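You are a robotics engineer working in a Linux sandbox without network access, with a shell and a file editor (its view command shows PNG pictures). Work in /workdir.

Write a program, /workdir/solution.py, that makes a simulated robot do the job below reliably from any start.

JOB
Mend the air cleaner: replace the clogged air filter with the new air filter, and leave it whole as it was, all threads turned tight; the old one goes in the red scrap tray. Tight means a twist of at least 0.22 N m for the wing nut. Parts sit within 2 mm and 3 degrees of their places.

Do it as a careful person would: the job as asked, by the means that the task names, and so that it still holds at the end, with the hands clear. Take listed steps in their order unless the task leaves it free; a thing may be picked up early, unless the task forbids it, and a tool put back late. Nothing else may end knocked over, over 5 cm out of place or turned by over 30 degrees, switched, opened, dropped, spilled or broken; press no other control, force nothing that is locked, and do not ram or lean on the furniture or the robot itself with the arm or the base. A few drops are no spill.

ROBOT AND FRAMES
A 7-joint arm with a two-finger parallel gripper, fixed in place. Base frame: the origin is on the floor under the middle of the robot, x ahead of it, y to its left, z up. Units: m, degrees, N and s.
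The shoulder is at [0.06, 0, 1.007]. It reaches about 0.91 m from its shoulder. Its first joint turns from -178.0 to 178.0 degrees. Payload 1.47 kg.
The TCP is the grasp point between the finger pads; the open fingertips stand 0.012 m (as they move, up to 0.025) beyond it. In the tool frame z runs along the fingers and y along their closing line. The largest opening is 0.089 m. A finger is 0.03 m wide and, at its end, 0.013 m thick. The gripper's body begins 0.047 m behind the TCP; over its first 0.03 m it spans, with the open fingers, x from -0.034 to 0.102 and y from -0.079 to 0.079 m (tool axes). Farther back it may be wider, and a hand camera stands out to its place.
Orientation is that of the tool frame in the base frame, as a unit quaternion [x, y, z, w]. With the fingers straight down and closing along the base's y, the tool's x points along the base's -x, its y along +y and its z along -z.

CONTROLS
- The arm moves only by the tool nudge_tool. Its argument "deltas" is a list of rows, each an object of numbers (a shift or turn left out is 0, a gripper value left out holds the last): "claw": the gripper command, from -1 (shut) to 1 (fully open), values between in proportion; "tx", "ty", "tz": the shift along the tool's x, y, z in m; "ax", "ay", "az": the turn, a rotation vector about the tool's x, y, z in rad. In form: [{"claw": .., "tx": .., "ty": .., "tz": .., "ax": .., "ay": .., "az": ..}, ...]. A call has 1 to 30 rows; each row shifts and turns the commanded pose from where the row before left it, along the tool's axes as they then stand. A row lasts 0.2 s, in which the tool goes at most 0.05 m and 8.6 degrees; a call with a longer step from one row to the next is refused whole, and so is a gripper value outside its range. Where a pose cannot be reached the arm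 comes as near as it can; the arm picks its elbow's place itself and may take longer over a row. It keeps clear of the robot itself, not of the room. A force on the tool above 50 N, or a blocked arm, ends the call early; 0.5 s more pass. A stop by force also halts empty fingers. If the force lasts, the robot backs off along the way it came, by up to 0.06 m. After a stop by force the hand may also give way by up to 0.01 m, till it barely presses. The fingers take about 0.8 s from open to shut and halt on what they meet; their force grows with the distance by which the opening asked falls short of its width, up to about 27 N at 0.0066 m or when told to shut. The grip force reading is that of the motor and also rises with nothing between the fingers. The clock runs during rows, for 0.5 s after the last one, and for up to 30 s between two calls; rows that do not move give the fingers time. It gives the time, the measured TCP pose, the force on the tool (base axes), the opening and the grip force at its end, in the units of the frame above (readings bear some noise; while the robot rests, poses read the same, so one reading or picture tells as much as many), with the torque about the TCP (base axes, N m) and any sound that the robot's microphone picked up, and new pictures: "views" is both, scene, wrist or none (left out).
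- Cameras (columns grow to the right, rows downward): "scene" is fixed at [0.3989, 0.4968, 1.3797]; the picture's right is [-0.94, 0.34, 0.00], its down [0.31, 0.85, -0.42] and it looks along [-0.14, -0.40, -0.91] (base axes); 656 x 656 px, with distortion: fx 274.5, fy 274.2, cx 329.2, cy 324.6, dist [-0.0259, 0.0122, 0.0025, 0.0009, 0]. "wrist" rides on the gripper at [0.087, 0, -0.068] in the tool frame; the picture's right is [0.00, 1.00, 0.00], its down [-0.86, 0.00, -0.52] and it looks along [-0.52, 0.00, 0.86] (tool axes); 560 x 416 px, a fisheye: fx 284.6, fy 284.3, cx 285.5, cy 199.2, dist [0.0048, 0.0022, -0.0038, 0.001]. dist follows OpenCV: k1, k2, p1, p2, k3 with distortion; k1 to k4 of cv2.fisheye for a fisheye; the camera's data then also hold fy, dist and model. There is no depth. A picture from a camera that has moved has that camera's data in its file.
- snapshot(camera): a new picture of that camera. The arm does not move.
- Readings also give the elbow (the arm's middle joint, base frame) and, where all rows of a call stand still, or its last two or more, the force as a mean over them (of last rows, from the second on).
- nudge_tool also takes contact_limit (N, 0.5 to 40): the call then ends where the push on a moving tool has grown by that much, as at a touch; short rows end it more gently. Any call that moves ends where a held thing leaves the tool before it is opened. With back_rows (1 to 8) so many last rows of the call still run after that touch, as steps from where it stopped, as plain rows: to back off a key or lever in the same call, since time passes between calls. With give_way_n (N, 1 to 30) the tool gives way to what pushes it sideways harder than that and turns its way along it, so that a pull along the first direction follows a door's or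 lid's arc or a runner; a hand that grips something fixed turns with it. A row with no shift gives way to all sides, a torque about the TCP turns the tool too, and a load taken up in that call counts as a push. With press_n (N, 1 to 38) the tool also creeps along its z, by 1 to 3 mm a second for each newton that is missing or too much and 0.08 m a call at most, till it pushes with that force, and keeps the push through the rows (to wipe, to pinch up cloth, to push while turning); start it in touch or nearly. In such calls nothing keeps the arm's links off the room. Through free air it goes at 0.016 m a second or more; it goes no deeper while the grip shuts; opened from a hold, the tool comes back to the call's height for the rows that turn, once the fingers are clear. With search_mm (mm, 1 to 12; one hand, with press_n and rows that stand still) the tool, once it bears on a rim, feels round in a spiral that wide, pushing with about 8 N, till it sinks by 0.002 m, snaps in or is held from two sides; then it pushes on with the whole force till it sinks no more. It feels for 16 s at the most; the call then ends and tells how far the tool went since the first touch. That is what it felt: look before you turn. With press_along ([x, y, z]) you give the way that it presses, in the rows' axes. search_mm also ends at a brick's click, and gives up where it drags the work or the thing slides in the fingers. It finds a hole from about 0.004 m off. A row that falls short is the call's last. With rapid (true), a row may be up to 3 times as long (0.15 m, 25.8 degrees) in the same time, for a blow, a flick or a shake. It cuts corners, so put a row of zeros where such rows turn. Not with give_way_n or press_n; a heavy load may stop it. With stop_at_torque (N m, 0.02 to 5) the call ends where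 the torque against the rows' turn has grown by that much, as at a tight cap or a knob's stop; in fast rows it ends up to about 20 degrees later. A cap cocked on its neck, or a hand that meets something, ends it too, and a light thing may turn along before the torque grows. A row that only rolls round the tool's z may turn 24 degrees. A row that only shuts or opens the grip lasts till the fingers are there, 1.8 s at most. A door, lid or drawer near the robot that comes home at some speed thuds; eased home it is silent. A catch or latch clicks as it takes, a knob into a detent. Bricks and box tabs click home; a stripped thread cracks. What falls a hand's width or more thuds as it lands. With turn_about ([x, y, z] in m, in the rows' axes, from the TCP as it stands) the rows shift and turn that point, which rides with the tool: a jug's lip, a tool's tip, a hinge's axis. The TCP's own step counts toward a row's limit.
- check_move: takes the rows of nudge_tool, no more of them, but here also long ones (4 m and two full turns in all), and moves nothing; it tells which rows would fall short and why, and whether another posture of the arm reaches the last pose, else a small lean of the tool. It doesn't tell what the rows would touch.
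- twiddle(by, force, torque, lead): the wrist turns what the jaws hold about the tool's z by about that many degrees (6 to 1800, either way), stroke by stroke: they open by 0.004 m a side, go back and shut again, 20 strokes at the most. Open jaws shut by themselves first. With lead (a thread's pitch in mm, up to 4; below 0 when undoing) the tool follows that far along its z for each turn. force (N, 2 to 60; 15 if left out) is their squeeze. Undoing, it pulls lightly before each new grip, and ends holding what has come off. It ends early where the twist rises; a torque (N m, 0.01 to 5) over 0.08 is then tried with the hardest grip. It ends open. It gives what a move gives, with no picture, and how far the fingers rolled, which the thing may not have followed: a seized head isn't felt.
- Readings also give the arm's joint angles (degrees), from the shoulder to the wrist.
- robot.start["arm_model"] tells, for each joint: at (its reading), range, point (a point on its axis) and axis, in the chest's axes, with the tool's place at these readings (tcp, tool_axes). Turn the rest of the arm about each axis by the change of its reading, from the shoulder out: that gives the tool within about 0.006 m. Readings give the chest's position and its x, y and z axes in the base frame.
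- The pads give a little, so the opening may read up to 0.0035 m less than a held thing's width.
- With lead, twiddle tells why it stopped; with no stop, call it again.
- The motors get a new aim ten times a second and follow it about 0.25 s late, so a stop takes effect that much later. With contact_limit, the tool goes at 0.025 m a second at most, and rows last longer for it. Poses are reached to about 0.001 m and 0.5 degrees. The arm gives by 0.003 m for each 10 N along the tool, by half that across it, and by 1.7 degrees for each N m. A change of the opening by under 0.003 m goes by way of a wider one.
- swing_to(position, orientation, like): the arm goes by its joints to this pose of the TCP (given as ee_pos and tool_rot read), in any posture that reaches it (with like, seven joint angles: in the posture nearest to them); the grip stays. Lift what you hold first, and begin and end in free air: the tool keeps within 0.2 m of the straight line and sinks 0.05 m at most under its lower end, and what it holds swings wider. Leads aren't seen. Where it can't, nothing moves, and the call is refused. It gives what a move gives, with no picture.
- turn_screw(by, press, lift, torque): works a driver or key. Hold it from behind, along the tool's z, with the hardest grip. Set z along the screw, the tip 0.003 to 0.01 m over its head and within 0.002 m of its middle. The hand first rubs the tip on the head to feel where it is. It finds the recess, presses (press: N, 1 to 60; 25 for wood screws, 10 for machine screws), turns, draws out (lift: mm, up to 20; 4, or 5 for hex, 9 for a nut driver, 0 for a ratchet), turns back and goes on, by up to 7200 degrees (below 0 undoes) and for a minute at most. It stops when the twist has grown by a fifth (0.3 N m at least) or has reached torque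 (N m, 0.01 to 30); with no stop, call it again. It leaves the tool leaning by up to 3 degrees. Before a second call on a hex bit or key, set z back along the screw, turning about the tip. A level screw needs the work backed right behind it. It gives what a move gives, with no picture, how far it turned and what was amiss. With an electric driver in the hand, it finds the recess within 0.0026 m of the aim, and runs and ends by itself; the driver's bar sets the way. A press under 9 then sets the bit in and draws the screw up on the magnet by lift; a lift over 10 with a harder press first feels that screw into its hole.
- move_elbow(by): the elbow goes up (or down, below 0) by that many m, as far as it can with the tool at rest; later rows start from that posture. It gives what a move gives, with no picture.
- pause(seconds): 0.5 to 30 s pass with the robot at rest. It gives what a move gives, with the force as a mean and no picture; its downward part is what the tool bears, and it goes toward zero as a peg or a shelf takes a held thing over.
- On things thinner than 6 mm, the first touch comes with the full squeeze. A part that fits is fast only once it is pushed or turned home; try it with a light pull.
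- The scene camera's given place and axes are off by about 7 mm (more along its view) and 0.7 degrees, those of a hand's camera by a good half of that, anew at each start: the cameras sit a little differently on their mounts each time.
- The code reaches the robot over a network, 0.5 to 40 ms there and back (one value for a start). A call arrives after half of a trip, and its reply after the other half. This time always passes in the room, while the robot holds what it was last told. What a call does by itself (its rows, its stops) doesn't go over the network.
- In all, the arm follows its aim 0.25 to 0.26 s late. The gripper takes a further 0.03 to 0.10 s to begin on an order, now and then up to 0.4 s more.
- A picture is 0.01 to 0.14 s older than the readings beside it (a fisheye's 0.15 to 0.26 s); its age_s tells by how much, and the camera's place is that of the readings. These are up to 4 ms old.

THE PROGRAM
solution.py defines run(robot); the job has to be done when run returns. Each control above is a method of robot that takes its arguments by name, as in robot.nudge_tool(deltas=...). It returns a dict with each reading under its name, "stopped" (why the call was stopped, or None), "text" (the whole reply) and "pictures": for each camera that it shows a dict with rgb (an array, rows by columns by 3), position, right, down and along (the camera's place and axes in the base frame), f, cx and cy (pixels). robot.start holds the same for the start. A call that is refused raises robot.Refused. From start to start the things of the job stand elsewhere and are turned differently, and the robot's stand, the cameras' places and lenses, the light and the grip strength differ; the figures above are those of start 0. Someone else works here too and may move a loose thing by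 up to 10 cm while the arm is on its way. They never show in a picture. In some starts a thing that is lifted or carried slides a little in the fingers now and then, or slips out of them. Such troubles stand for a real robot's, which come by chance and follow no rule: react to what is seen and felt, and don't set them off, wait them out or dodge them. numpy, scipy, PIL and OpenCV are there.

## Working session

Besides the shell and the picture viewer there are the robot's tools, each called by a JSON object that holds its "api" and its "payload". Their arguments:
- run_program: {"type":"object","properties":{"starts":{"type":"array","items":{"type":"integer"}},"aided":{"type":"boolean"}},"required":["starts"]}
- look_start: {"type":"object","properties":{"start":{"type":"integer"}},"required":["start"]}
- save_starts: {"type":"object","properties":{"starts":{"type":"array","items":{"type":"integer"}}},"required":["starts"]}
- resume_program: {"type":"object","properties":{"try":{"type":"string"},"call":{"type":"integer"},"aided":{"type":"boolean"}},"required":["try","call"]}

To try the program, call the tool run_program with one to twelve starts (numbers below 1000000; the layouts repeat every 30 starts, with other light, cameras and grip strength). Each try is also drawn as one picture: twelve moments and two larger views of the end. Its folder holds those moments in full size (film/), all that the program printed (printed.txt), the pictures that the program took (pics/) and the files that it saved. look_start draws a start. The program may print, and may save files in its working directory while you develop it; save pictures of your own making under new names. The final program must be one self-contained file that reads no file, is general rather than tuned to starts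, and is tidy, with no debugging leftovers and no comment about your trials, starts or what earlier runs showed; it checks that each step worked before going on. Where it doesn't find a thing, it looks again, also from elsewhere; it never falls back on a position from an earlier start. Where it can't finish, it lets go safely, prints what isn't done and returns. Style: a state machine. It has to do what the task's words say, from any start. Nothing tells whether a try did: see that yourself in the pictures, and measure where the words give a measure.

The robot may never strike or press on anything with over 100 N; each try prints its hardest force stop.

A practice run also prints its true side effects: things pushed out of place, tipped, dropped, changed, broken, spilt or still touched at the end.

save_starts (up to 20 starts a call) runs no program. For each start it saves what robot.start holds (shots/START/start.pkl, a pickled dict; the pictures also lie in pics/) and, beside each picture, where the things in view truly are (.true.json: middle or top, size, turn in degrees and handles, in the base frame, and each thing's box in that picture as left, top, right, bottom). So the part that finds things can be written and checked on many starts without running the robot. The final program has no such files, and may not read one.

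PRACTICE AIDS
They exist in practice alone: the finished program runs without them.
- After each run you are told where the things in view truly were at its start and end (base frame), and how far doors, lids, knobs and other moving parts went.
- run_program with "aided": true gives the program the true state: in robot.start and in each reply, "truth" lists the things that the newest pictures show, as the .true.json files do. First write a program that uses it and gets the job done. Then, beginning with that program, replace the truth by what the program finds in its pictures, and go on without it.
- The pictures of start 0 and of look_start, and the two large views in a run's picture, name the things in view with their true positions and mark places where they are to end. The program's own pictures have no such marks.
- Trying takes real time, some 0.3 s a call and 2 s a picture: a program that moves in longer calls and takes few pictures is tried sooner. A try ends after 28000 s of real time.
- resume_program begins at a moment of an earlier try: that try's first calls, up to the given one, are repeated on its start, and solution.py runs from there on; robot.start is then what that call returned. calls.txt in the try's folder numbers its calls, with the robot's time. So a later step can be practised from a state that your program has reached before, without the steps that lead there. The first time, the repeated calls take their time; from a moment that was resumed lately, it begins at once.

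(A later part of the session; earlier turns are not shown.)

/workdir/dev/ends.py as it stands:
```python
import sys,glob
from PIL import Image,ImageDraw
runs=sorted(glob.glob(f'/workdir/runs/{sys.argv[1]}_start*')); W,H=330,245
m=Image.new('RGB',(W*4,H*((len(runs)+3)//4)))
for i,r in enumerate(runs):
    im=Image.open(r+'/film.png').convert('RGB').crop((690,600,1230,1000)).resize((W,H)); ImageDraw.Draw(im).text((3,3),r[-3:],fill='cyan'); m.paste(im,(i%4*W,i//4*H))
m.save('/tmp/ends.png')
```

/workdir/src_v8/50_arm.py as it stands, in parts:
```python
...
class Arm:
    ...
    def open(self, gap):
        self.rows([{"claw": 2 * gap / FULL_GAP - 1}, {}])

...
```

{"api": "run_program", "payload": {"starts": [240,242,244,248,252,257,258,259,260,262,264,269]}}

```text
start 240: the program ran to its end; ended at 1115 s after 596 calls; force stops 0; side effects: none; picture: runs/061_start240/film.png
truly, at the start (base frame, m): new air filter middle [0.506, 0.442, 0.775], turned -76.0 degrees; air cleaner cover middle [0.585, 0.23, 0.814], turned -90.0 degrees; wing nut middle [0.585, 0.23, 0.851], turned -90.0 degrees; scrap top [0.591, 0.022, 0.744], turned -82.0 degrees
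truly, at the end (base frame, m): air cleaner cover middle [0.585, 0.231, 0.814], turned -54.0 degrees; wing nut middle [0.585, 0.23, 0.851], turned -75.0 degrees; clogged air filter middle [0.592, 0.02, 0.779], turned -90.0 degrees; scrap top [0.591, 0.022, 0.744], turned -82.0 degrees; air cleaner leaflet middle [0.793, 0.235, 0.873], turned -90.0 degrees; red scrap tray middle [0.591, 0.022, 0.756], turned -82.0 degrees; short socket wrench middle [0.65, 0.62, 0.807], turned -2.0 degrees; oil plunger middle [0.52, 0.594, 0.756], turned -90.0 degrees
fit_cover: a part slipped out of the fingers
fit_cover: the fingers did not close on the cover
start_nut: a part slipped out of the fingers
start_nut: the fingers have no room at the wing nut
The air cleaner is mended.

start 242: the program ran to its end; ended at 663 s after 382 calls; force stops 0; side effects: none; picture: runs/061_start242/film.png
truly, at the start (base frame, m): new air filter middle [0.069, 0.569, 0.775], turned -143.0 degrees; air cleaner cover middle [0.251, 0.506, 0.814], turned -45.0 degrees; wing nut middle [0.251, 0.506, 0.851], turned -45.0 degrees; scrap top [0.391, 0.327, 0.744], turned -46.0 degrees; red scrap tray middle [0.391, 0.327, 0.756], turned -46.0 degrees
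truly, at the end (base frame, m): air cleaner cover middle [0.251, 0.505, 0.814], turned -45.0 degrees; wing nut middle [0.251, 0.506, 0.851], turned -27.0 degrees; clogged air filter middle [0.393, 0.329, 0.779], turned -45.0 degrees; scrap top [0.391, 0.327, 0.744], turned -46.0 degrees; air cleaner leaflet middle [0.406, 0.64, 0.873], turned -43.0 degrees; red scrap tray middle [0.391, 0.327, 0.756], turned -46.0 degrees; short socket wrench middle [0.021, 0.827, 0.807], turned 45.0 degrees; oil plunger middle [-0.052, 0.717, 0.756], turned -45.0 degrees; rotor screw middle [-0.079, 0.744, 0.755], turned -45.0 degrees
The air cleaner is mended.

start 244: the program ran to its end; ended at 658 s after 387 calls; force stops 0; side effects: none; picture: runs/061_start244/film.png
truly, at the start (base frame, m): new air filter middle [0.193, 0.538, 0.775], turned -105.0 degrees; air cleaner cover middle [0.322, 0.435, 0.814], turned -45.0 degrees; wing nut middle [0.322, 0.435, 0.851], turned -45.0 degrees; scrap top [0.437, 0.285, 0.744], turned -43.0 degrees; red scrap tray middle [0.437, 0.285, 0.756], turned -43.0 degrees
truly, at the end (base frame, m): air cleaner cover middle [0.322, 0.434, 0.814], turned -51.0 degrees; wing nut middle [0.322, 0.435, 0.851], turned -31.0 degrees; clogged air filter middle [0.439, 0.286, 0.779], turned -45.0 degrees; scrap top [0.437, 0.285, 0.744], turned -43.0 degrees; air cleaner leaflet middle [0.423, 0.61, 0.873], turned -47.0 degrees; red scrap tray middle [0.437, 0.285, 0.756], turned -43.0 degrees; short socket wrench middle [0.092, 0.757, 0.807], turned 45.0 degrees; oil plunger middle [0.019, 0.646, 0.756], turned -45.0 degrees; rotor screw middle [-0.008, 0.673, 0.755], turned -45.0 degrees
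The air cleaner is mended.

start 248: the program ran to its end; ended at 642 s after 385 calls; force stops 0; side effects: none; picture: runs/061_start248/film.png
truly, at the start (base frame, m): new air filter middle [0.115, -0.68, 0.775], turned 25.0 degrees; air cleaner cover middle [0.272, -0.598, 0.814], turned 45.0 degrees; wing nut middle [0.272, -0.598, 0.851], turned 45.0 degrees; scrap top [0.401, -0.449, 0.744], turned 61.0 degrees; red scrap tray middle [0.401, -0.449, 0.756], turned 61.0 degrees
truly, at the end (base frame, m): air cleaner cover middle [0.272, -0.598, 0.814], turned 40.0 degrees; wing nut middle [0.272, -0.598, 0.851], turned -164.0 degrees; clogged air filter middle [0.402, -0.449, 0.779], turned 59.0 degrees; scrap top [0.401, -0.449, 0.744], turned 61.0 degrees; air cleaner leaflet middle [0.111, -0.429, 0.873], turned 46.0 degrees; red scrap tray middle [0.401, -0.449, 0.756], turned 61.0 degrees; short socket wrench middle [-0.05, -0.827, 0.807], turned 135.0 degrees; oil plunger middle [0.061, -0.901, 0.756], turned 45.0 degrees; rotor screw middle [0.034, -0.928, 0.755], turned 45.0 degrees
The air cleaner is mended.

start 252: the program ran to its end; ended at 636 s after 372 calls; force stops 0; side effects: none; picture: runs/061_start252/film.png
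truly, at the start (base frame, m): new air filter middle [0.112, 0.572, 0.775], turned 168.0 degrees; air cleaner cover middle [0.32, 0.535, 0.814], turned 0.0 degrees; wing nut middle [0.32, 0.535, 0.851], turned 0.0 degrees; scrap top [0.504, 0.507, 0.744], turned -2.0 degrees; red scrap tray middle [0.504, 0.507, 0.756], turned -2.0 degrees
truly, at the end (base frame, m): air cleaner cover middle [0.32, 0.535, 0.814], turned -16.0 degrees; wing nut middle [0.32, 0.535, 0.851], turned -30.0 degrees; clogged air filter middle [0.504, 0.509, 0.779], turned 0.0 degrees; scrap top [0.504, 0.507, 0.744], turned -2.0 degrees; air cleaner leaflet middle [0.326, 0.766, 0.873], turned -1.0 degrees; red scrap tray middle [0.504, 0.507, 0.756], turned -2.0 degrees; short socket wrench middle [-0.07, 0.6, 0.807], turned 90.0 degrees; oil plunger middle [-0.044, 0.47, 0.756], turned 0.0 degrees; rotor screw middle [-0.082, 0.47, 0.755], turned 0.0 degrees
The air cleaner is mended.

start 257: the program ran to its end; ended at 620 s after 364 calls; force stops 0; side effects: none; picture: runs/061_start257/film.png
truly, at the start (base frame, m): new air filter middle [0.385, 0.587, 0.775], turned 12.0 degrees; air cleaner cover middle [0.435, 0.38, 0.814], turned -90.0 degrees; wing nut middle [0.435, 0.38, 0.851], turned -90.0 degrees; scrap top [0.426, 0.178, 0.744], turned -96.0 degrees; red scrap tray middle [0.426, 0.178, 0.756], turned -96.0 degrees
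truly, at the end (base frame, m): air cleaner cover middle [0.436, 0.38, 0.814], turned -105.0 degrees; wing nut middle [0.435, 0.38, 0.851], turned 134.0 degrees; clogged air filter middle [0.424, 0.178, 0.779], turned -90.0 degrees; scrap top [0.426, 0.178, 0.744], turned -96.0 degrees; air cleaner leaflet middle [0.67, 0.381, 0.873], turned -89.0 degrees; red scrap tray middle [0.426, 0.178, 0.756], turned -96.0 degrees; short socket wrench middle [0.5, 0.77, 0.807], turned 0.0 degrees; oil plunger middle [0.37, 0.744, 0.756], turned -90.0 degrees; rotor screw middle [0.37, 0.782, 0.755], turned -90.0 degrees
The air cleaner is mended.

start 258: the program ran to its end; ended at 756 s after 436 calls; force stops 0; side effects: none; picture: runs/061_start258/film.png
truly, at the start (base frame, m): new air filter middle [0.439, 0.531, 0.775], turned 166.0 degrees; air cleaner cover middle [0.435, 0.28, 0.814], turned -90.0 degrees; wing nut middle [0.435, 0.28, 0.851], turned -90.0 degrees; scrap top [0.453, 0.074, 0.744], turned -82.0 degrees; air cleaner leaflet middle [0.67, 0.277, 0.873], turned -88.0 degrees; short socket wrench middle [0.5, 0.67, 0.807], turned 0.0 degrees; oil plunger middle [0.37, 0.644, 0.756], turned -90.0 degrees
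truly, at the end (base frame, m): air cleaner cover middle [0.434, 0.28, 0.814], turned -90.0 degrees; wing nut middle [0.435, 0.28, 0.851], turned -56.0 degrees; clogged air filter middle [0.453, 0.072, 0.779], turned -90.0 degrees; scrap top [0.453, 0.074, 0.744], turned -82.0 degrees; air cleaner leaflet middle [0.67, 0.277, 0.873], turned -88.0 degrees; red scrap tray middle [0.453, 0.074, 0.756], turned -82.0 degrees; short socket wrench middle [0.5, 0.67, 0.807], turned 0.0 degrees; oil plunger middle [0.37, 0.644, 0.756], turned -90.0 degrees
fit_filter: a part slipped out of the fingers
fit_filter: a part slipped out of the fingers
The air cleaner is mended.

start 259: the program ran to its end; ended at 626 s after 371 calls; force stops 0; side effects: none; picture: runs/061_start259/film.png
truly, at the start (base frame, m): new air filter middle [0.678, -0.25, 0.775], turned 22.0 degrees; air cleaner cover middle [0.506, -0.463, 0.814], turned -135.0 degrees; wing nut middle [0.506, -0.463, 0.851], turned -135.0 degrees; scrap top [0.381, -0.592, 0.744], turned -133.0 degrees
truly, at the end (base frame, m): air cleaner cover middle [0.506, -0.463, 0.814], turned -136.0 degrees; wing nut middle [0.506, -0.463, 0.851], turned 41.0 degrees; clogged air filter middle [0.377, -0.594, 0.779], turned -134.0 degrees; scrap top [0.381, -0.592, 0.744], turned -133.0 degrees; air cleaner leaflet middle [0.667, -0.617, 0.873], turned -137.0 degrees; red scrap tray middle [0.381, -0.592, 0.756], turned -133.0 degrees; short socket wrench middle [0.827, -0.233, 0.807], turned -45.0 degrees; oil plunger middle [0.717, -0.16, 0.756], turned -135.0 degrees
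The air cleaner is mended.

start 260: the program ran to its end; ended at 652 s after 396 calls; force stops 0; side effects: none; picture: runs/061_start260/film.png
truly, at the start (base frame, m): new air filter middle [0.594, -0.423, 0.775], turned 137.0 degrees; air cleaner cover middle [0.615, -0.28, 0.814], turned 90.0 degrees; wing nut middle [0.615, -0.28, 0.851], turned 90.0 degrees; scrap top [0.655, -0.104, 0.744], turned 97.0 degrees; air cleaner leaflet middle [0.394, -0.211, 0.873], turned 92.0 degrees; red scrap tray middle [0.655, -0.104, 0.756], turned 97.0 degrees
truly, at the end (base frame, m): air cleaner cover middle [0.615, -0.279, 0.814], turned 88.0 degrees; wing nut middle [0.615, -0.28, 0.851], turned -121.0 degrees; clogged air filter middle [0.656, -0.104, 0.779], turned 90.0 degrees; scrap top [0.655, -0.104, 0.744], turned 97.0 degrees; air cleaner leaflet middle [0.394, -0.211, 0.873], turned 92.0 degrees; red scrap tray middle [0.655, -0.104, 0.756], turned 97.0 degrees; short socket wrench middle [0.55, -0.67, 0.807], turned -180.0 degrees; oil plunger middle [0.68, -0.644, 0.756], turned 90.0 degrees; rotor screw middle [0.68, -0.682, 0.755], turned 90.0 degrees
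The air cleaner is mended.

start 262: the program ran to its end; ended at 618 s after 364 calls; force stops 0; side effects: none; picture: runs/061_start262/film.png
truly, at the start (base frame, m): new air filter middle [0.78, -0.016, 0.775], turned -50.0 degrees; air cleaner cover middle [0.704, 0.166, 0.814], turned 135.0 degrees; wing nut middle [0.704, 0.166, 0.851], turned 135.0 degrees; scrap top [0.529, 0.309, 0.744], turned 134.0 degrees; air cleaner leaflet middle [0.503, 0.037, 0.873], turned 133.0 degrees; red scrap tray middle [0.529, 0.309, 0.756], turned 134.0 degrees
truly, at the end (base frame, m): air cleaner cover middle [0.704, 0.166, 0.814], turned 135.0 degrees; wing nut middle [0.704, 0.166, 0.851], turned -78.0 degrees; clogged air filter middle [0.53, 0.311, 0.779], turned -180.0 degrees; scrap top [0.529, 0.309, 0.744], turned 134.0 degrees; air cleaner leaflet middle [0.503, 0.037, 0.873], turned 133.0 degrees; red scrap tray middle [0.529, 0.309, 0.756], turned 134.0 degrees; short socket wrench middle [0.933, -0.155, 0.807], turned -135.0 degrees; oil plunger middle [1.007, -0.045, 0.756], turned 135.0 degrees
The air cleaner is mended.

start 264: the program ran to its end; ended at 780 s after 425 calls; force stops 0; side effects: none; picture: runs/061_start264/film.png
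truly, at the start (base frame, m): new air filter middle [0.631, -0.473, 0.775], turned 71.0 degrees; air cleaner cover middle [0.615, -0.23, 0.814], turned 90.0 degrees; wing nut middle [0.615, -0.23, 0.851], turned 90.0 degrees; scrap top [0.643, -0.006, 0.744], turned 91.0 degrees
truly, at the end (base frame, m): air cleaner cover middle [0.615, -0.23, 0.814], turned 60.0 degrees; wing nut middle [0.615, -0.23, 0.851], turned -117.0 degrees; clogged air filter middle [0.646, -0.001, 0.779], turned -165.0 degrees; scrap top [0.643, -0.006, 0.744], turned 91.0 degrees; air cleaner leaflet middle [0.403, -0.273, 0.873], turned 89.0 degrees; red scrap tray middle [0.643, -0.006, 0.756], turned 91.0 degrees; short socket wrench middle [0.55, -0.62, 0.807], turned 180.0 degrees
fit_cover: the fingers did not close on the cover
The air cleaner is mended.

start 269: the program ran to its end; ended at 671 s after 408 calls; force stops 0; side effects: none; picture: runs/061_start269/film.png
truly, at the start (base frame, m): new air filter middle [0.566, 0.433, 0.775], turned 19.0 degrees; air cleaner cover middle [0.635, 0.28, 0.814], turned -90.0 degrees; wing nut middle [0.635, 0.28, 0.851], turned -90.0 degrees; scrap top [0.593, 0.064, 0.744], turned -93.0 degrees
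truly, at the end (base frame, m): air cleaner cover middle [0.634, 0.28, 0.814], turned -87.0 degrees; wing nut middle [0.635, 0.28, 0.851], turned -66.0 degrees; clogged air filter middle [0.592, 0.059, 0.779], turned -90.0 degrees; scrap top [0.593, 0.064, 0.744], turned -93.0 degrees; air cleaner leaflet middle [0.863, 0.37, 0.873], turned -86.0 degrees; red scrap tray middle [0.593, 0.064, 0.756], turned -93.0 degrees; short socket wrench middle [0.7, 0.67, 0.807], turned 0.0 degrees; oil plunger middle [0.57, 0.644, 0.756], turned -90.0 degrees; rotor screw middle [0.57, 0.682, 0.755], turned -90.0 degrees
The air cleaner is mended.
```

```bash
cd /workdir && cp solution.py /tmp/final_061.py && python3 dev/ends.py 061 && ls runs/060_start232 runs/060_start232/pics | head -80
```

```text
runs/060_start232:
calls.txt
film
film.png
log.pkl
log.txt
pics
printed.txt
solution.py

runs/060_start232/pics:
000_scene.json
000_scene.png
000_wrist.json
000_wrist.png
001_scene.json
001_scene.png
005_wrist.json
005_wrist.png
008_wrist.json
008_wrist.png
011_wrist.json
011_wrist.png
013_wrist.json
013_wrist.png
016_wrist.json
016_wrist.png
018_wrist.json
018_wrist.png
021_wrist.json
021_wrist.png
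024_wrist.json
024_wrist.png
158_wrist.json
158_wrist.png
163_wrist.json
163_wrist.png
165_wrist.json
165_wrist.png
175_wrist.json
175_wrist.png
187_wrist.json
187_wrist.png
190_wrist.json
190_wrist.png
192_wrist.json
192_wrist.png
196_wrist.json
196_wrist.png
204_wrist.json
204_wrist.png
217_wrist.json
217_wrist.png
220_wrist.json
220_wrist.png
222_wrist.json
222_wrist.png
225_wrist.json
225_wrist.png
230_wrist.json
230_wrist.png
236_wrist.json
236_wrist.png
238_wrist.json
238_wrist.png
251_wrist.json
251_wrist.png
254_wrist.json
254_wrist.png
256_wrist.json
256_wrist.png
259_wrist.json
259_wrist.png
263_wrist.json
263_wrist.png
271_wrist.json
271_wrist.png
275_wrist.json
275_wrist.png
293_wrist.json
```

View /tmp/ends.png

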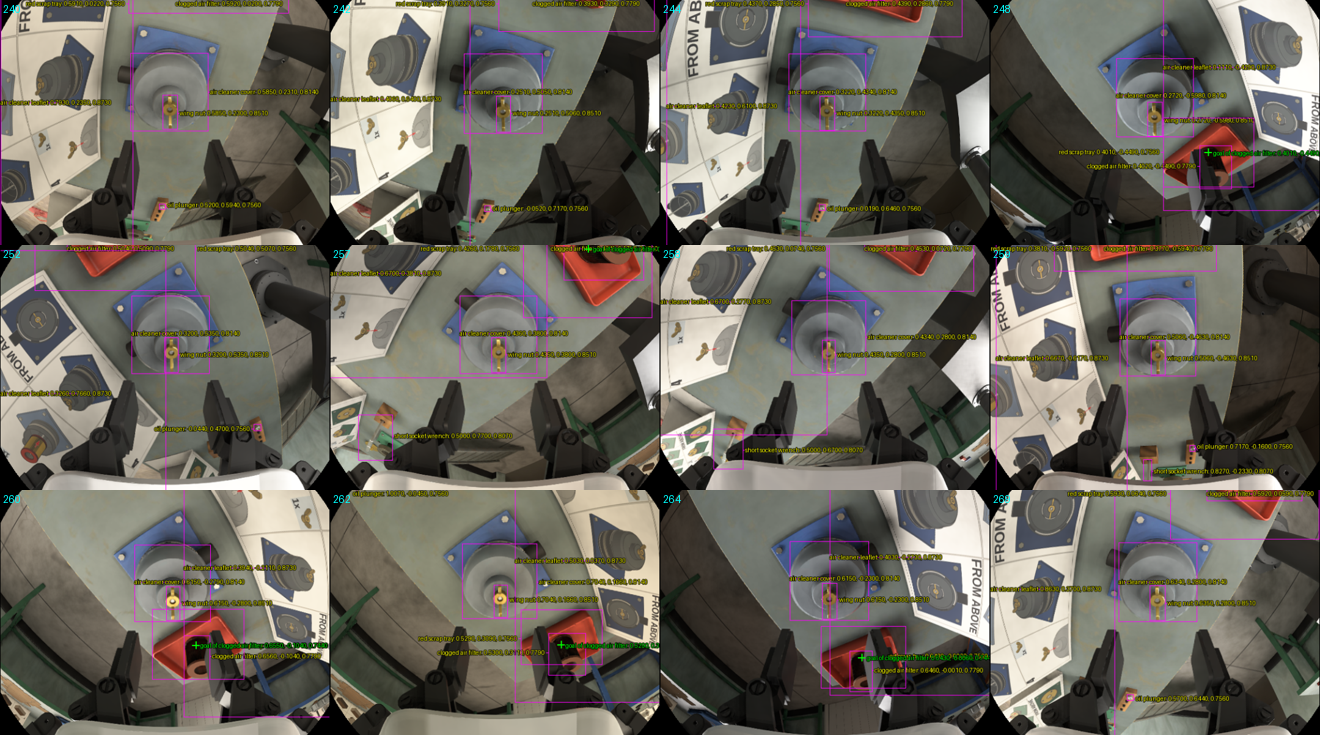

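```bash
cd /workdir && sed -n 228,256p runs/060_start232/calls.txt | cut -c1-200; python3 - <<'E'
from PIL import Image
ns=['230','236','238','251','254','256']
im=Image.new('RGB',(560*3,416*2))
for i,n in enumerate(ns):
    im.paste(Image.open(f'runs/060_start232/pics/{n}_wrist.png'),(560*(i%3),416*(i//3)))
im.save('/tmp/m.png')
E
cat src/70*.py
```

```text
228 392.1 s nudge_tool
229 392.9 s move_elbow
230 394.6 s nudge_tool
231 395.4 s nudge_tool
232 398.1 s move_elbow
233 401.3 s nudge_tool
234 402.1 s nudge_tool
235 404.2 s nudge_tool
236 405.3 s nudge_tool
237 406.5 s nudge_tool
238 408.6 s nudge_tool
239 409.8 s nudge_tool
240 410.9 s nudge_tool
241 412.1 s nudge_tool
242 413.2 s nudge_tool
243 414.4 s nudge_tool
244 416.1 s nudge_tool
245 417.3 s nudge_tool
246 419.1 s nudge_tool
247 420.8 s nudge_tool
248 423.0 s nudge_tool
249 425.9 s nudge_tool
250 427.7 s nudge_tool
251 428.4 s nudge_tool
252 431.6 s nudge_tool
253 432.4 s nudge_tool
254 435.6 s nudge_tool
255 436.3 s nudge_tool
256 445.5 s nudge_tool


# ---------------------------------------------------------------- the job

UNDO, DO_UP = -1, 1
STROKE_END = 90.0
ON_HUB, PINCH_GAP = 0.0342, 0.008
NEXT_STEP = {
    (OLD_FILTER, LID, WING_NUT): "unscrew",
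    (OLD_FILTER, LID): "remove_cover",
    (OLD_FILTER,): "scrap_old",
    (): "fit_filter",
    (NEW_FILTER,): "fit_cover",
    (NEW_FILTER, LID): "start_nut",
    (NEW_FILTER, LID, WING_NUT): "tighten",
}


class Job:
    """The state machine: each state is a method that does one step, checks it and names the next."""

    def __init__(self, robot):
        self.robot, self.arm = robot, Arm(robot)
        self.faults = (Trouble, robot.Refused, ValueError, cv2.error)
        self.cleaner = self.tray = self.hands = None
        self.stops, self.views = [], []
        self.stack = (OLD_FILTER, LID, WING_NUT)    # what is on the cleaner, from below
        self.part = None                            # the part in work
        self.tight_z = None                         # the hand's height at the nut when that is home
        self.old_scrapped = False
        self.nut_left = False                       # it has fallen beside the cleaner and waits until the cover is off

    def run(self):
        state, visits, troubles = "survey", Counter(), Counter()
        while state != "done":
            visits[state] += 1
            if visits[state] > 48 or max(troubles.values(), default=0) > 7:
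                print(f"Not done: {'; '.join(self.undone())}.")
                return
            try:
                state = getattr(self, state)()
            except self.faults as trouble:
                print(f"{state}: {trouble}")
                troubles[self.stack, self.part, str(trouble)] += 1
                if self.hands:
                    self.let_go(isinstance(trouble, Slip))
                state = "recover" if self.part else "survey"
        print("The air cleaner is mended.")

    def undone(self):
        """What is still to do, in words."""
        fitted = self.stack if NEW_FILTER in self.stack else ()
        duties = [] if self.old_scrapped else ["put the clogged filter in the scrap tray"]
        duties += [f"fit the {kind.name}" for kind in (NEW_FILTER, LID, WING_NUT) if kind not in fitted]
        return duties + ["make sure that the wing nut is tight"]

    def let_go(self, slipped):
        """Puts down what the fingers hold, on a free place or else where it is, and takes the hand up."""
        hands = self.hands
        for step in (hands.lift, hands.park, hands.lower, hands.withdraw):
            try:
                if step == hands.withdraw or (hands.holding() and not slipped):
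                    step()
            except self.faults as trouble:
                print(f"{step.__name__}: {trouble}")
                slipped = isinstance(trouble, Slip)

    def restack(self, stack):
        """Records what is on the cleaner and gives the step that follows from it."""
        self.stack = stack
        parts = [solid + (kind.seat - BENCH_Z) * UP for kind in stack for solid in kind.solids]
        self.hands.bench.put("cleaner", BASE + parts, self.cleaner)
        return NEXT_STEP[stack]

    def take_on(self, kind):
        """Makes a part the one in work; it no longer counts as being on the cleaner."""
        self.part = kind
        self.hands.places.setdefault(kind, self.hands.axis)
        self.restack(tuple(other for other in self.stack if other is not kind))

    def survey_stops(self):
        """Where to look for the cleaner (bearing, distance): at the scene camera's red patches, then all round."""
        arm, scene = self.arm, View(self.robot.snapshot(camera="scene")["pictures"]["scene"])
        reds = [(arm.bearing(place), flat(place, arm.shoulder))
                for score, place, _ in find_trays(scene, arm.shoulder, 0.95, 3) if score > 0.35]
        stops = [(bearing + aside, far) for aside in (0, 15, -15) for bearing, far in reds if 0.3 < far < 0.9]
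        return stops + [(bearing, 0.55) for bearing in (0, 35, 70, 100, 50, 15, -20, -50, -80, -110, -65, -35)]

    def survey(self):
        """Finds the scrap tray and the cleaner beside it with the hand's camera."""
        arm = self.arm
        self.stops = self.stops or self.survey_stops()
        arm.go(arm.within_reach(at(arm.pos, max(arm.pos[2], 1.12)), arm.az, arm.lean))
        while self.stops:
            bearing, far = self.stops.pop(0)
            guess = arm.shoulder + far * heading(bearing)
            try:
                arm.swing(arm.within_reach(at(guess, 1.10) - 0.055 * heading(bearing), bearing, 22), bearing, 22)
            except self.robot.Refused:
                continue
            self.views = [arm.look()]
            score, tray, yaw = find_trays(self.views[0], guess, 0.4)[0]
            self.cleaner = find_cleaner(self.views[0], tray) if score > 0.6 else None
            if self.cleaner is not None:
                self.tray = np.array([tray[0], tray[1], yaw])
                return "measure"
        raise Trouble("the air cleaner is not in sight")

    def measure(self):
        """Looks at the cleaner from all round, which fixes its axis and how the camera sits on the hand."""
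        arm, views = self.arm, []
        for z, roll in ((1.02, 0), (0.96, 130), (0.90, 90), (0.90, 0), (0.90, -90), (0.96, -130)):
            point, az = at(self.cleaner, z), arm.bearing(self.cleaner) - roll
            lean = arm.least_lean(point, az)
            arm.go(arm.within_reach(point, az, lean), az, lean)
            views.append(arm.look())

        def place(values, view, part):
            view.remount(values[:6])
            yaw, z = (values[8], BENCH_Z) if part is PLATE else (values[9], WING_NUT.seat)
            return turn(UP, yaw), at(values[6:8], z)

        spread = [0.004] * 3 + [0.007] * 3 + [0.01, 0.01, 5, 10]
        rough, _ = fit(place, [(view, PLATE) for view in views], [0] * 6 + [*self.cleaner, 0], spread, (12, 6, 3))
        nut = best_standing(views[3], NUT, [[*rough[6:8], yaw] for yaw in range(0, 180, 30)], WING_NUT.seat, 0.4)
        if nut is None:
            raise Trouble("the wing nut does not show on the cleaner")
        sights = [(view, part) for view in views for part in (PLATE, NUT)]
        values, agrees = fit(place, sights, [*rough[:9], nut[2]], spread, (5, 3, 2, 2))
        if agrees < 0.6:
            raise Trouble("the views of the cleaner do not agree")
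        arm.mount, self.cleaner = values[:6], values[6:9]
        self.views += views
        for view in self.views:
            view.remount(arm.mount)
        return "chart"

    def chart(self):
        """Charts the bench from the views so far, with the tray and the new filter on it."""
        axis = at(self.cleaner, 0)
        bench = Bench(axis, self.cleaner[2])
        self.hands = Handler(self.arm, axis, bench)
        self.hands.note(SCRAP_TRAY, self.tray)
        for view in self.views[:2]:
            self.hands.review(view)
        self.restack(self.stack)
        bench.chart(self.views)
        for view in self.views[1:]:
            pose = find_part(NEW_FILTER, view, bench, axis, 0.4)
            if pose is not None:
                self.hands.note(NEW_FILTER, pose)
                break
        else:
            self.hands.locate(NEW_FILTER)
        bench.chart(self.views)
        return "unscrew"

    def nut_on_stud(self):
        """The height and the wings' azimuth of the nut on the stud, or None. Glare may call for a second look."""
        arm, axis = self.arm, self.hands.axis
        first = np.clip(arm.roll_at(axis, arm.az), -MAX_ROLL, MAX_ROLL)
        for roll in (first, first - np.copysign(70, first)):
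            self.hands.travel(at(axis, 0.915), arm.bearing(axis) - roll, 0)
            if arm.gap < 0.04:
                arm.open(0.05)
            seen = find_on_axis(WING_NUT, arm.look(), axis)
            if seen is not None:
                return seen
        return None

    def pinch_nut(self, sense):
        """Pinches the wings of the nut on the stud, the wrist at the start of a stroke; gives the TCP's height."""
        arm, axis = self.arm, self.hands.axis
        seen = self.nut_on_stud()
        if seen is None:
            raise Trouble("the wing nut is not on the stud")
        z, wings = seen
        az = arm.bearing(axis) - sense * (wrap(sense * arm.roll_at(axis, wings) + 50, 180) - 50)
        arm.go(at(axis, 0.915), az, 0)
        arm.open(PINCH_GAP)
        arm.settle(at(axis, z + ON_HUB + 0.012), az, 0)
        met = arm.feel(at(axis, z + ON_HUB - 0.004), az, 0, 2.0, step=0.001)
        if not met or abs(arm.pos[2] - z - ON_HUB) > 0.003:
            raise Trouble("the fingertips did not come down on the nut's hub")
        height = arm.pos[2] + 0.001
        self.regrip(height, az)
        return height

    def regrip(self, height, az):
        self.arm.settle(at(self.hands.axis, height), az, 0, 0.0006)
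        self.arm.shut()
        if abs(self.arm.gap - BY_WINGS.width) > 0.002:
            raise Trouble("the fingers did not close on the nut's wings")

    def next_stroke(self, sense, height):
        """Lets go of the wings, rolls back by half a turn and pinches them again."""
        az = self.arm.az + 180 * sense
        self.arm.open(0.05)
        self.arm.roll(-180 * sense)
        self.regrip(height, az)

    def stroke_left(self, sense):
        return STROKE_END - sense * self.arm.roll_at(self.hands.axis, self.arm.az)

    def nut_is_caught(self):
        """Tries the pinched nut with a light pull."""
        arm, start = self.arm, self.arm.pos[2]
        for pulls in range(1, 7):
            arm.rows([{"tz": -0.0015}])
            if arm.weight() > 3.0:
                arm.rows([{"tz": 0.0015 * pulls}])
                return True
            if arm.pos[2] > start + 0.003:
                break
        return False

    def unscrew(self):
        """Undoes the nut stroke by stroke until a light pull lifts it, and sets it aside."""
        arm, hands = self.arm, self.hands
        self.take_on(WING_NUT)
        height = self.pinch_nut(UNDO)
        self.tight_z = self.tight_z or height
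        for strokes in range(24):
            if height > self.tight_z + 0.004 and not self.nut_is_caught():
                hands.take(Hold(WING_NUT, BY_WINGS, np.array([0, 0, ON_HUB + 0.001]), 0.0))
                hands.lift()
                hands.note(WING_NUT, hands.park())
                return "remove_cover"
            if strokes:
                self.next_stroke(UNDO, height)
            stroke, near_end = self.stroke_left(UNDO), height > self.tight_z + 0.003
            stopped = arm.roll(-stroke, stop_at_torque=0.25) if near_end else arm.roll(-stroke)
            if not near_end and (stopped or arm.gap > BY_WINGS.width + 0.003):
                raise Trouble("the wings slipped in the fingers")
            height += PITCH * (stroke - self.stroke_left(UNDO)) / 360
        raise Trouble("the wing nut does not come off")

    def is_seated(self, kind):
        """Whether a picture shows the part in its place on the cleaner."""
        if kind is WING_NUT:
            return self.nut_on_stud() is not None
        seen = find_on_axis(kind, self.hands.view_from(self.hands.axis), self.hands.axis)
        return seen is not None and abs(seen[0] - kind.seat) < 0.0035

    def expect_seated(self, kind):
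        if not self.is_seated(kind):
            self.take_on(kind)
            raise Trouble(f"the {kind.name} is not on its seat")

    def is_scrapped(self, rot, foot):
        """Whether the clogged filter, lying so, is wholly in the tray."""
        tray = self.hands.places[SCRAP_TRAY]
        corners = (BARREL @ rot.T + foot - at(tray, TRAY_FLOOR)) @ turn(UP, tray[2])
        return corners[:, 2].min() < 0.007 and (abs(corners[:, :2]) < [TRAY_X + 0.003, TRAY_Y + 0.003]).all()

    def remove_cover(self):
        """Lifts the cover by its knob and sets it aside."""
        hands = self.hands
        self.expect_seated(LID)
        self.take_on(LID)
        _, az, lean = hands.parking(LID)
        hands.grasp(LID, at(hands.axis, LID.seat), az, lean)
        hands.note(LID, hands.park())
        return NEXT_STEP[self.stack]

    def scrap_old(self):
        """Lifts out the clogged filter, stands it in the scrap tray and looks whether it is there."""
        hands = self.hands
        self.expect_seated(OLD_FILTER)
        self.take_on(OLD_FILTER)
        _, az, lean = hands.stance(OLD_FILTER, at(hands.places[SCRAP_TRAY], TRAY_FLOOR)[None])
        hands.grasp(OLD_FILTER, at(hands.axis, OLD_FILTER.seat), az, lean)
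        hands.scrap()
        view = self.arm.look()
        hands.bench.mark(OLD_FILTER, view)
        if view.sample(view.marks, ring(0.022, FILTER_H)[0] + hands.places[OLD_FILTER]).mean() < 0.4:
            raise Trouble("the clogged filter does not stand where it was set down")
        return self.scrapped(np.eye(3), hands.places[OLD_FILTER])

    def scrapped(self, rot, foot):
        """Records where the clogged filter lies in the tray and gives the next step."""
        self.hands.bench.things["scrap"] = [BARREL * 1.08 @ rot.T + foot]
        self.old_scrapped = True
        return "fit_filter"

    def fit_part(self, kind):
        """Takes a part from the bench and seats it on the cleaner; a fallen nut is fetched first."""
        if self.nut_left:
            self.part, self.nut_left = WING_NUT, False
            return "recover"
        self.take_on(kind)
        self.hands.pick(kind)
        self.hands.insert()
        return self.restack(self.stack + (kind,))

    def fit_filter(self):
        return self.fit_part(NEW_FILTER)

    def fit_cover(self):
        return self.fit_part(LID)

    def start_nut(self):
        """Sets the nut on the stud and turns it until the thread holds against a light pull."""
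        arm, hands = self.arm, self.hands
        self.expect_seated(LID)
        self.take_on(WING_NUT)
        hands.pick(WING_NUT)
        if abs(hands.hold.lean) > 2:
            raise Trouble("the wing nut must be taken anew with the hand upright")
        az = arm.bearing(hands.axis) + 140
        hands.carry(at(hands.axis, STUD_TOP), az, 0)
        hands.travel(hands.tcp_for(at(hands.axis, STUD_TOP + 0.015), az), az, 0)
        for offset in SEARCH[:7]:
            hands.check_hold()
            arm.settle(hands.tcp_for(at(hands.axis + offset, STUD_TOP + 0.009), az), az, 0)
            if not arm.feel(hands.tcp_for(at(hands.axis + offset, STUD_TOP - 0.004), az), az, 0, 2.0, step=0.001):
                raise Trouble("the wing nut did not meet the stud")
            arm.rows([{"tz": 0.001}])
            arm.roll(280, step=12, stop_at_torque=0.2)
            if self.nut_is_caught():
                hands.release()
                return self.restack(self.stack + (WING_NUT,))
            arm.go(arm.pos + 0.008 * UP)
        raise Trouble("the wing nut does not take the thread")

    def tighten(self):
        """Runs the nut down stroke by stroke until the twist shows it tight."""
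        arm = self.arm
        height = self.pinch_nut(DO_UP)
        for _ in range(24):
            stroke = self.stroke_left(DO_UP)
            while self.stroke_left(DO_UP) > 5:
                step = 22.5 if height > self.tight_z + 0.0015 else 8
                if not arm.roll(self.stroke_left(DO_UP), step, stop_at_torque=0.2):
                    break
                if self.snug():
                    arm.open(0.03)
                    return "inspect"
            height = max(height - PITCH * stroke / 360, self.tight_z)
            self.next_stroke(DO_UP, height)
        raise Trouble("the wing nut does not get tight")

    def snug(self):
        """Turns on by small steps while the nut resists, and tells whether it became tight."""
        arm = self.arm
        for steps in range(1, 11):
            arm.roll(5)
            twist = arm.twist()
            if twist > TIGHT:
                return True
            if twist < 0.1 and steps >= 3:
                break
        return False

    def inspect(self):
        """Checks that the tight nut sits at its full depth, and takes the hand away."""
        seen = self.nut_on_stud()
        if seen is None:
            raise Trouble("the wing nut does not show on the stud")
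        if seen[0] > WING_NUT.seat + 0.0013:
            print("inspect: the wing nut is tight too high up, so the cover is set anew")
            return "unscrew"
        self.hands.rise()
        return "done"

    def recover(self):
        """Finds out where the part in work is, and takes it up and sets it right if it has fallen."""
        hands, kind = self.hands, self.part
        self.take_on(kind)
        hands.bench.things.pop(kind, None)
        if flat(hands.places[kind], hands.axis) < 0.08 and self.is_seated(kind):
            return self.restack(self.stack + (kind,))
        rot, foot, ready = hands.search(kind)
        if kind is OLD_FILTER and self.is_scrapped(rot, foot):
            return self.scrapped(rot, foot)
        if ready:
            return NEXT_STEP[self.stack]
        if LID in self.stack and flat(foot, hands.axis) < 0.12 and foot[2] < LID.seat:
            hands.note(kind, at(foot, 0))
            self.nut_left = True
            return "remove_cover"
        grasp = hands.plan_rescue(kind, rot, foot)
        if grasp is None and kind is WING_NUT and NEW_FILTER not in self.stack:
            print("recover: the wing nut is left lying until the bench is clearer")
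            hands.note(kind, at(foot, 0))
            return NEXT_STEP[self.stack]
        if grasp is None:
            raise Trouble(f"the hand cannot get at the {kind.name}")
        hands.rescue(*grasp)
        (hands.scrap if kind is OLD_FILTER else hands.park)()
        return "recover"


def run(robot):
    Job(robot).run()
```

View /tmp/m.png

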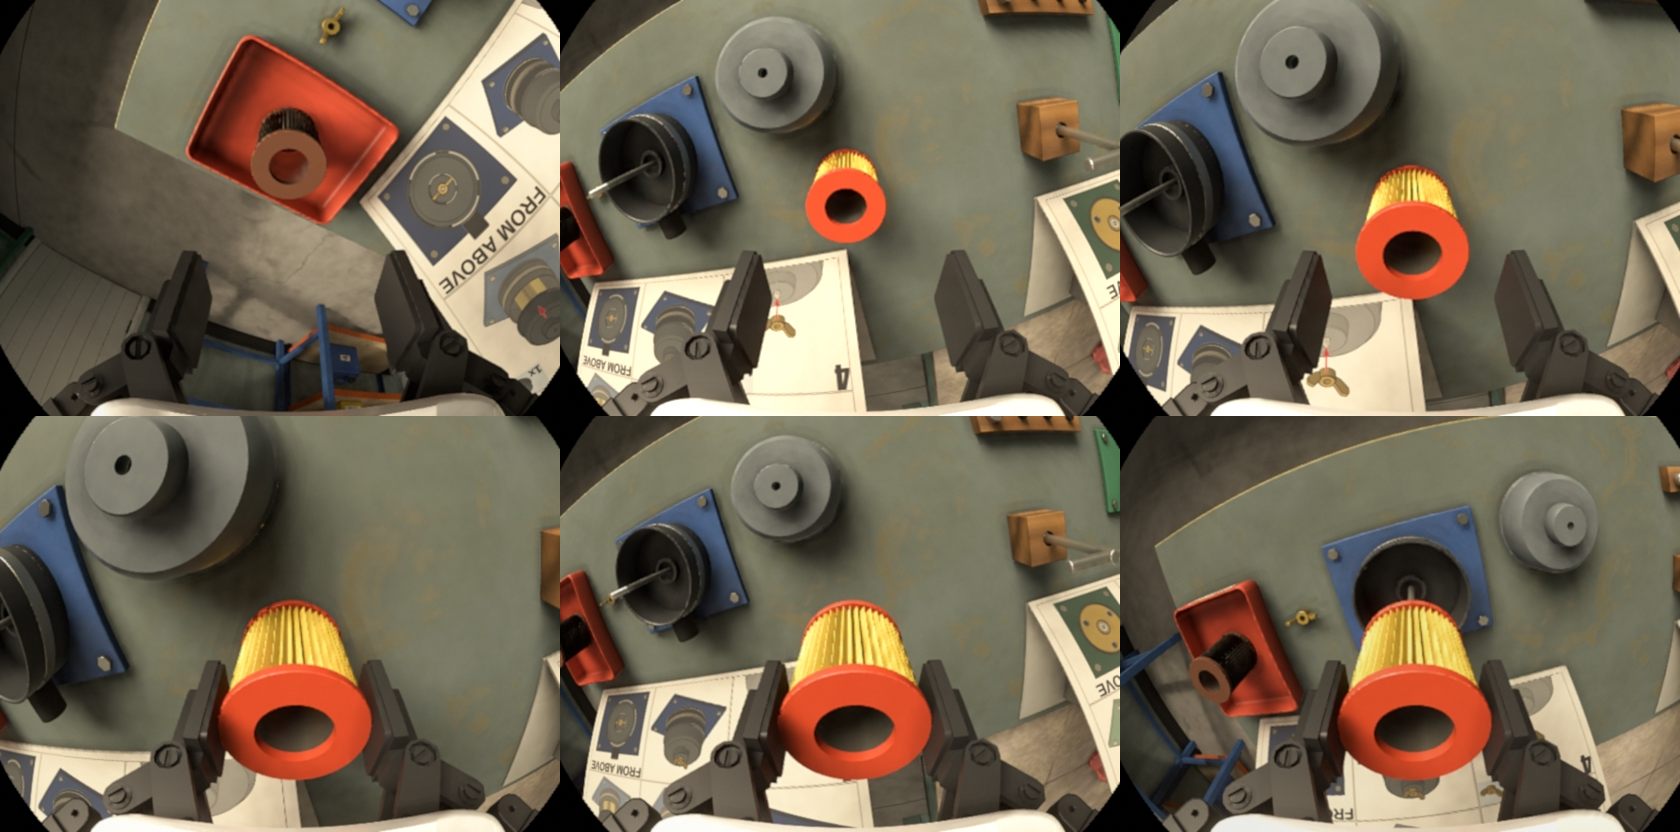

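```bash
cd /workdir && ls runs/060_start232/pics | grep png | tr '\n' ' '; grep -n "look" runs/060_start232/log.txt | cut -c1-80 | head -50
```

```text
000_scene.png 000_wrist.png 001_scene.png 005_wrist.png 008_wrist.png 011_wrist.png 013_wrist.png 016_wrist.png 018_wrist.png 021_wrist.png 024_wrist.png 158_wrist.png 163_wrist.png 165_wrist.png 175_wrist.png 187_wrist.png 190_wrist.png 192_wrist.png 196_wrist.png 204_wrist.png 217_wrist.png 220_wrist.png 222_wrist.png 225_wrist.png 230_wrist.png 236_wrist.png 238_wrist.png 251_wrist.png 254_wrist.png 256_wrist.png 259_wrist.png 263_wrist.png 271_wrist.png 275_wrist.png 293_wrist.png 295_wrist.png 297_wrist.png 300_wrist.png 302_wrist.png 304_wrist.png 316_wrist.png 318_wrist.png 322_wrist.png 330_wrist.png 332_wrist.png 334_wrist.png 341_wrist.png 344_wrist.png 350_wrist.png 353_wrist.png 356_wrist.png 359_wrist.png 365_wrist.png 370_wrist.png 375_wrist.png 377_wrist.png 386_wrist.png 389_wrist.png 391_wrist.png 394_wrist.png 412_wrist.png 418_wrist.png 532_wrist.png 3:4 t=7.3 survey/look 1 {'views': 'wrist'} p=[483.9 289.0 1100.3] az=34.4 L=22.0
18:6 t=13.1 measure/look 1 {'views': 'wrist'} p=[710.3 159.4 1018.9] az=13.9 L=4
20:8 t=18.4 measure/look 1 {'views': 'wrist'} p=[707.7 161.4 959.1] az=-116.2 L=
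22:10 t=21.3 measure/look 1 {'views': 'wrist'} p=[708.3 160.3 901.1] az=-76.2 L=
24:12 t=25.6 measure/look 1 {'views': 'wrist'} p=[708.1 161.3 899.9] az=13.9 L=0
26:14 t=30.0 measure/look 1 {'views': 'wrist'} p=[709.4 161.1 899.4] az=104.0 L=
28:16 t=32.9 measure/look 1 {'views': 'wrist'} p=[708.8 162.1 959.9] az=144.0 L=
40:18 t=38.7 unscrew/pinch_nut/nut_on_stud/look 1 {'views': 'wrist'} p=[703.3 16
153:129 t=210.3 unscrew/lift/check_hold/look 1 {'views': 'wrist'} p=[703.0 165.3
159:133 t=217.2 unscrew/park/carry/check_hold/look 1 {'views': 'wrist'} p=[617.9
162:135 t=223.1 unscrew/park/set_down/check_hold/look 1 {'views': 'wrist'} p=[61
171:143 t=239.9 remove_cover/expect_seated/is_seated/view_from/look 1 {'views': 
186:154 t=257.0 remove_cover/grasp/look 1 {'views': 'wrist'} p=[701.9 165.1 856.
191:157 t=261.0 remove_cover/grasp/lift/check_hold/look 1 {'views': 'wrist'} p=[
195:159 t=264.9 remove_cover/park/carry/check_hold/look 1 {'views': 'wrist'} p=[
202:162 t=272.3 remove_cover/park/set_down/check_hold/look 1 {'views': 'wrist'} 
211:169 t=284.6 scrap_old/expect_seated/is_seated/view_from/look 1 {'views': 'wr
227:181 t=304.8 scrap_old/grasp/look 1 {'views': 'wrist'} p=[703.9 166.8 818.1] 
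232:184 t=310.2 scrap_old/grasp/lift/check_hold/look 1 {'views': 'wrist'} p=[703
236:186 t=314.4 scrap_old/scrap/carry/check_hold/look 1 {'views': 'wrist'} p=[52
241:188 t=320.4 scrap_old/scrap/set_down/check_hold/look 1 {'views': 'wrist'} p=
248:193 t=329.2 scrap_old/look 1 {'views': 'wrist'} p=[528.4 310.8 941.1] az=-15
254:198 t=340.4 fit_filter/fit_part/pick/look 1 {'views': 'wrist'} p=[784.7 -17.
258:200 t=346.2 fit_filter/fit_part/pick/look 1 {'views': 'wrist'} p=[781.6 -15.
271:212 t=361.7 fit_filter/fit_part/pick/grasp/look 1 {'views': 'wrist'} p=[780.
275:215 t=366.1 fit_filter/fit_part/pick/grasp/lift/check_hold/look 1 {'views': 
279:217 t=369.3 fit_filter/fit_part/insert/carry/check_hold/look 1 {'views': 'wr
284:220 t=375.4 fit_filter/fit_part/insert/check_hold/look 1 {'views': 'wrist'} 
289:223 t=381.0 fit_filter/fit_part/insert/check_hold/look 1 {'views': 'wrist'} 
299:231 t=395.4 fit_cover/fit_part/pick/look 1 {'views': 'wrist'} p=[832.2 86.7 
304:234 t=402.1 fit_cover/fit_part/pick/look 1 {'views': 'wrist'} p=[831.6 82.8 
320:248 t=423.0 recover/search/look_round/travel/go/go 8  p=[702.1 163.7 943.4] 
321:249 t=425.9 recover/search/look_round/travel/go/go 12  p=[704.5 168.3 936.6]
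322:250 t=427.7 recover/search/look_round/travel/go/go 6  p=[760.1 74.5 966.4] a
323:251 t=428.4 recover/search/look_round/look 1 {'views': 'wrist'} p=[760.0 74.
325:252 t=431.6 recover/search/look_round/go/go 13  p=[835.3 80.9 963.3] az=6.1 
326:253 t=432.4 recover/search/look_round/look 1 {'views': 'wrist'} p=[835.3 80.
327:254 t=435.6 recover/search/look_round/go/go 13  p=[761.6 75.2 964.8] az=81.2
328:255 t=436.3 recover/search/look_round/look 1 {'views': 'wrist'} p=[761.6 75.
334:256 t=445.5 recover/search/look_round/travel/go/go 4  p=[769.0 35.0 964.0] a
335:257 t=446.2 recover/search/look_round/look 1 {'views': 'wrist'} p=[769.0 34.
336:258 t=449.4 recover/search/look_round/go/go 13  p=[835.8 35.1 966.6] az=2.4 
337:259 t=450.2 recover/search/look_round/look 1 {'views': 'wrist'} p=[835.8 35.
338:260 t=453.2 recover/search/look_round/go/go 12  p=[767.2 32.3 965.4] az=-72.
339:261 t=453.9 recover/search/look_round/look 1 {'views': 'wrist'} p=[767.3 32.
354:272 t=488.4 recover/rescue/lift/check_hold/look 1 {'views': 'wrist'} p=[800.
357:274 t=492.6 recover/park/carry/check_hold/look 1 {'views': 'wrist'} p=[856.8
361:277 t=500.3 recover/park/set_down/check_hold/look 1 {'views': 'wrist'} p=[85
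368:282 t=511.5 recover/search/look_round/travel/go/go 9  p=[701.8 167.5 937.3] 
369:283 t=514.3 recover/search/look_round/travel/go/go 11  p=[703.4 165.0 941.1]
```

```bash
cd /workdir && python3 - <<'E'
from PIL import Image
ns=['271','275','293','295','297','300']
im=Image.new('RGB',(560*3,416*2))
for i,n in enumerate(ns):
    im.paste(Image.open(f'runs/060_start232/pics/{n}_wrist.png'),(560*(i%3),416*(i//3)))
im.save('/tmp/m.png')
E
sed -n 296,320p runs/060_start232/log.txt | cut -c1-260
```

```text
228 t=392.1 fit_cover/fit_part/pick/travel/go/go 8  p=[833.3 81.2 941.5] az=-0.2 L=25.0 gap=73.7 ff=0.1 F=[0.2 -0.0 -0.1] Tz=0.03 q3=6 q7=12  
229 t=392.9 fit_cover/fit_part/pick/travel move_elbow {'by': 0.2} p=[833.3 81.4 941.9] az=-0.0 L=25.0 gap=73.7 ff=0.0 F=[0.0 0.5 0.7] Tz=0.0 q3=6 q7=12  
230 t=394.6 fit_cover/fit_part/pick/travel/feel 5 {'contact_limit': 5.0} p=[832.3 86.5 918.9] az=-0.2 L=25.2 gap=73.9 ff=0.0 F=[-0.6 -0.3 -0.4] Tz=0.0 q3=6 q7=12  
231 t=395.4 fit_cover/fit_part/pick/look 1 {'views': 'wrist'} p=[832.2 86.7 918.8] az=-0.2 L=25.2 gap=73.9 ff=0.1 F=[-0.1 -0.2 -0.1] Tz=0.01 q3=6 q7=12  
   fit find_part/best_standing [0.8343, 0.0823, 2.6012] 0.75
   fit find_part/best_standing [0.6967, 0.1672, 1.2055] 0.48
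232 t=398.1 fit_cover/fit_part/pick/travel move_elbow {'by': 0.2} p=[832.2 86.8 918.7] az=-0.2 L=25.2 gap=73.9 ff=0.1 F=[-0.8 -0.4 0.2] Tz=0.03 q3=6 q7=12  
233 t=401.3 fit_cover/fit_part/pick/travel/feel 13 {'contact_limit': 5.0} p=[831.5 82.9 853.3] az=-0.2 L=25.1 gap=73.5 ff=0.0 F=[-0.2 -0.1 -0.2] Tz=0.0 q3=6 q7=13  
234 t=402.1 fit_cover/fit_part/pick/look 1 {'views': 'wrist'} p=[831.6 82.8 853.8] az=-0.2 L=25.2 gap=73.5 ff=0.0 F=[0.4 -0.1 0.0] Tz=0.0 q3=6 q7=13  
   fit find_part/best_standing [0.8338, 0.0825, -2.2525] 0.88
235 t=404.2 fit_cover/fit_part/pick/grasp/travel/go 3  p=[832.4 82.5 848.9] az=0.4 L=24.8 gap=73.9 ff=0.1 F=[0.1 -0.2 -0.1] Tz=-0.03 q3=6 q7=13  
236 t=405.3 fit_cover/fit_part/pick/grasp/open 2  p=[832.4 82.4 849.0] az=0.4 L=24.8 gap=60.1 ff=0.0 F=[0.1 -0.1 -0.2] Tz=0.01 q3=6 q7=13  
237 t=406.5 fit_cover/fit_part/pick/grasp/settle/go 3  p=[833.1 82.1 838.9] az=-0.1 L=25.0 gap=60.1 ff=0.1 F=[-0.3 -0.0 -0.2] Tz=0.01 q3=6 q7=13  
238 t=408.6 fit_cover/fit_part/pick/grasp/feel 8 {'contact_limit': 3.0} p=[831.2 81.7 807.7] az=-0.2 L=24.8 gap=59.6 ff=0.1 F=[-0.3 0.5 -0.2] Tz=0.0 q3=4 q7=14  
239 t=409.8 fit_cover/fit_part/pick/grasp/settle/go 3  p=[832.2 83.3 810.5] az=0.4 L=25.2 gap=60.0 ff=0.1 F=[-0.0 0.0 -0.3] Tz=0.02 q3=5 q7=13  
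240 t=410.9 fit_cover/fit_part/pick/grasp/settle 3  p=[832.9 82.3 810.4] az=0.4 L=25.2 gap=59.4 ff=0.0 F=[0.0 0.0 0.0] Tz=-0.03 q3=5 q7=13  
241 t=412.1 fit_cover/fit_part/pick/grasp/settle 3  p=[832.3 83.2 809.8] az=0.4 L=25.2 gap=59.4 ff=0.1 F=[-0.3 0.1 -0.2] Tz=-0.05 q3=5 q7=13  
242 t=413.2 fit_cover/fit_part/pick/grasp/settle 3  p=[833.0 82.3 809.6] az=0.4 L=25.2 gap=59.4 ff=0.0 F=[0.0 -0.3 0.1] Tz=0.01 q3=5 q7=13  
243 t=414.4 fit_cover/fit_part/pick/grasp/settle 3  p=[833.1 82.3 809.7] az=0.4 L=25.2 gap=59.4 ff=0.2 F=[-0.1 0.1 0.1] Tz=0.03 q3=5 q7=13  
244 t=416.1 fit_cover/fit_part/pick/grasp/shut 3  p=[833.0 82.4 809.7] az=0.4 L=25.2 gap=0.0 ff=21.5 F=[-0.0 -0.1 0.2] Tz=-0.01 q3=5 q7=13  
   PRINT fit_cover: the fingers did not close on the cover
245 t=417.3 let_go/withdraw/open 2  p=[833.0 82.4 809.7] az=0.4 L=25.2 gap=14.9 ff=0.1 F=[-0.3 0.0 -0.2] Tz=0.02 q3=5 q7=13  
246 t=419.1 let_go/withdraw/rise/feel 6 {'contact_limit': 12.0} p=[832.4 83.7 834.5] az=0.4 L=25.2 gap=14.9 ff=0.0 F=[-0.3 -0.6 0.1] Tz=0.03 q3=5 q7=13  
247 t=420.8 let_go/withdraw/rise/go/go 6  p=[833.6 85.3 939.5] az=0.4 L=25.0 gap=14.9 ff=0.0 F=[-0.1 0.1 -0.0] Tz=0.04 q3=6 q7=11  
248 t=423.0 recover/search/look_round/travel/go/go 8  p=[702.1 163.7 943.4] az=0.4 L=25.2 gap=14.9 ff=0.1 F=[-0.6 -0.2 -0.1] Tz=0.03 q3=4 q7=26  
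```

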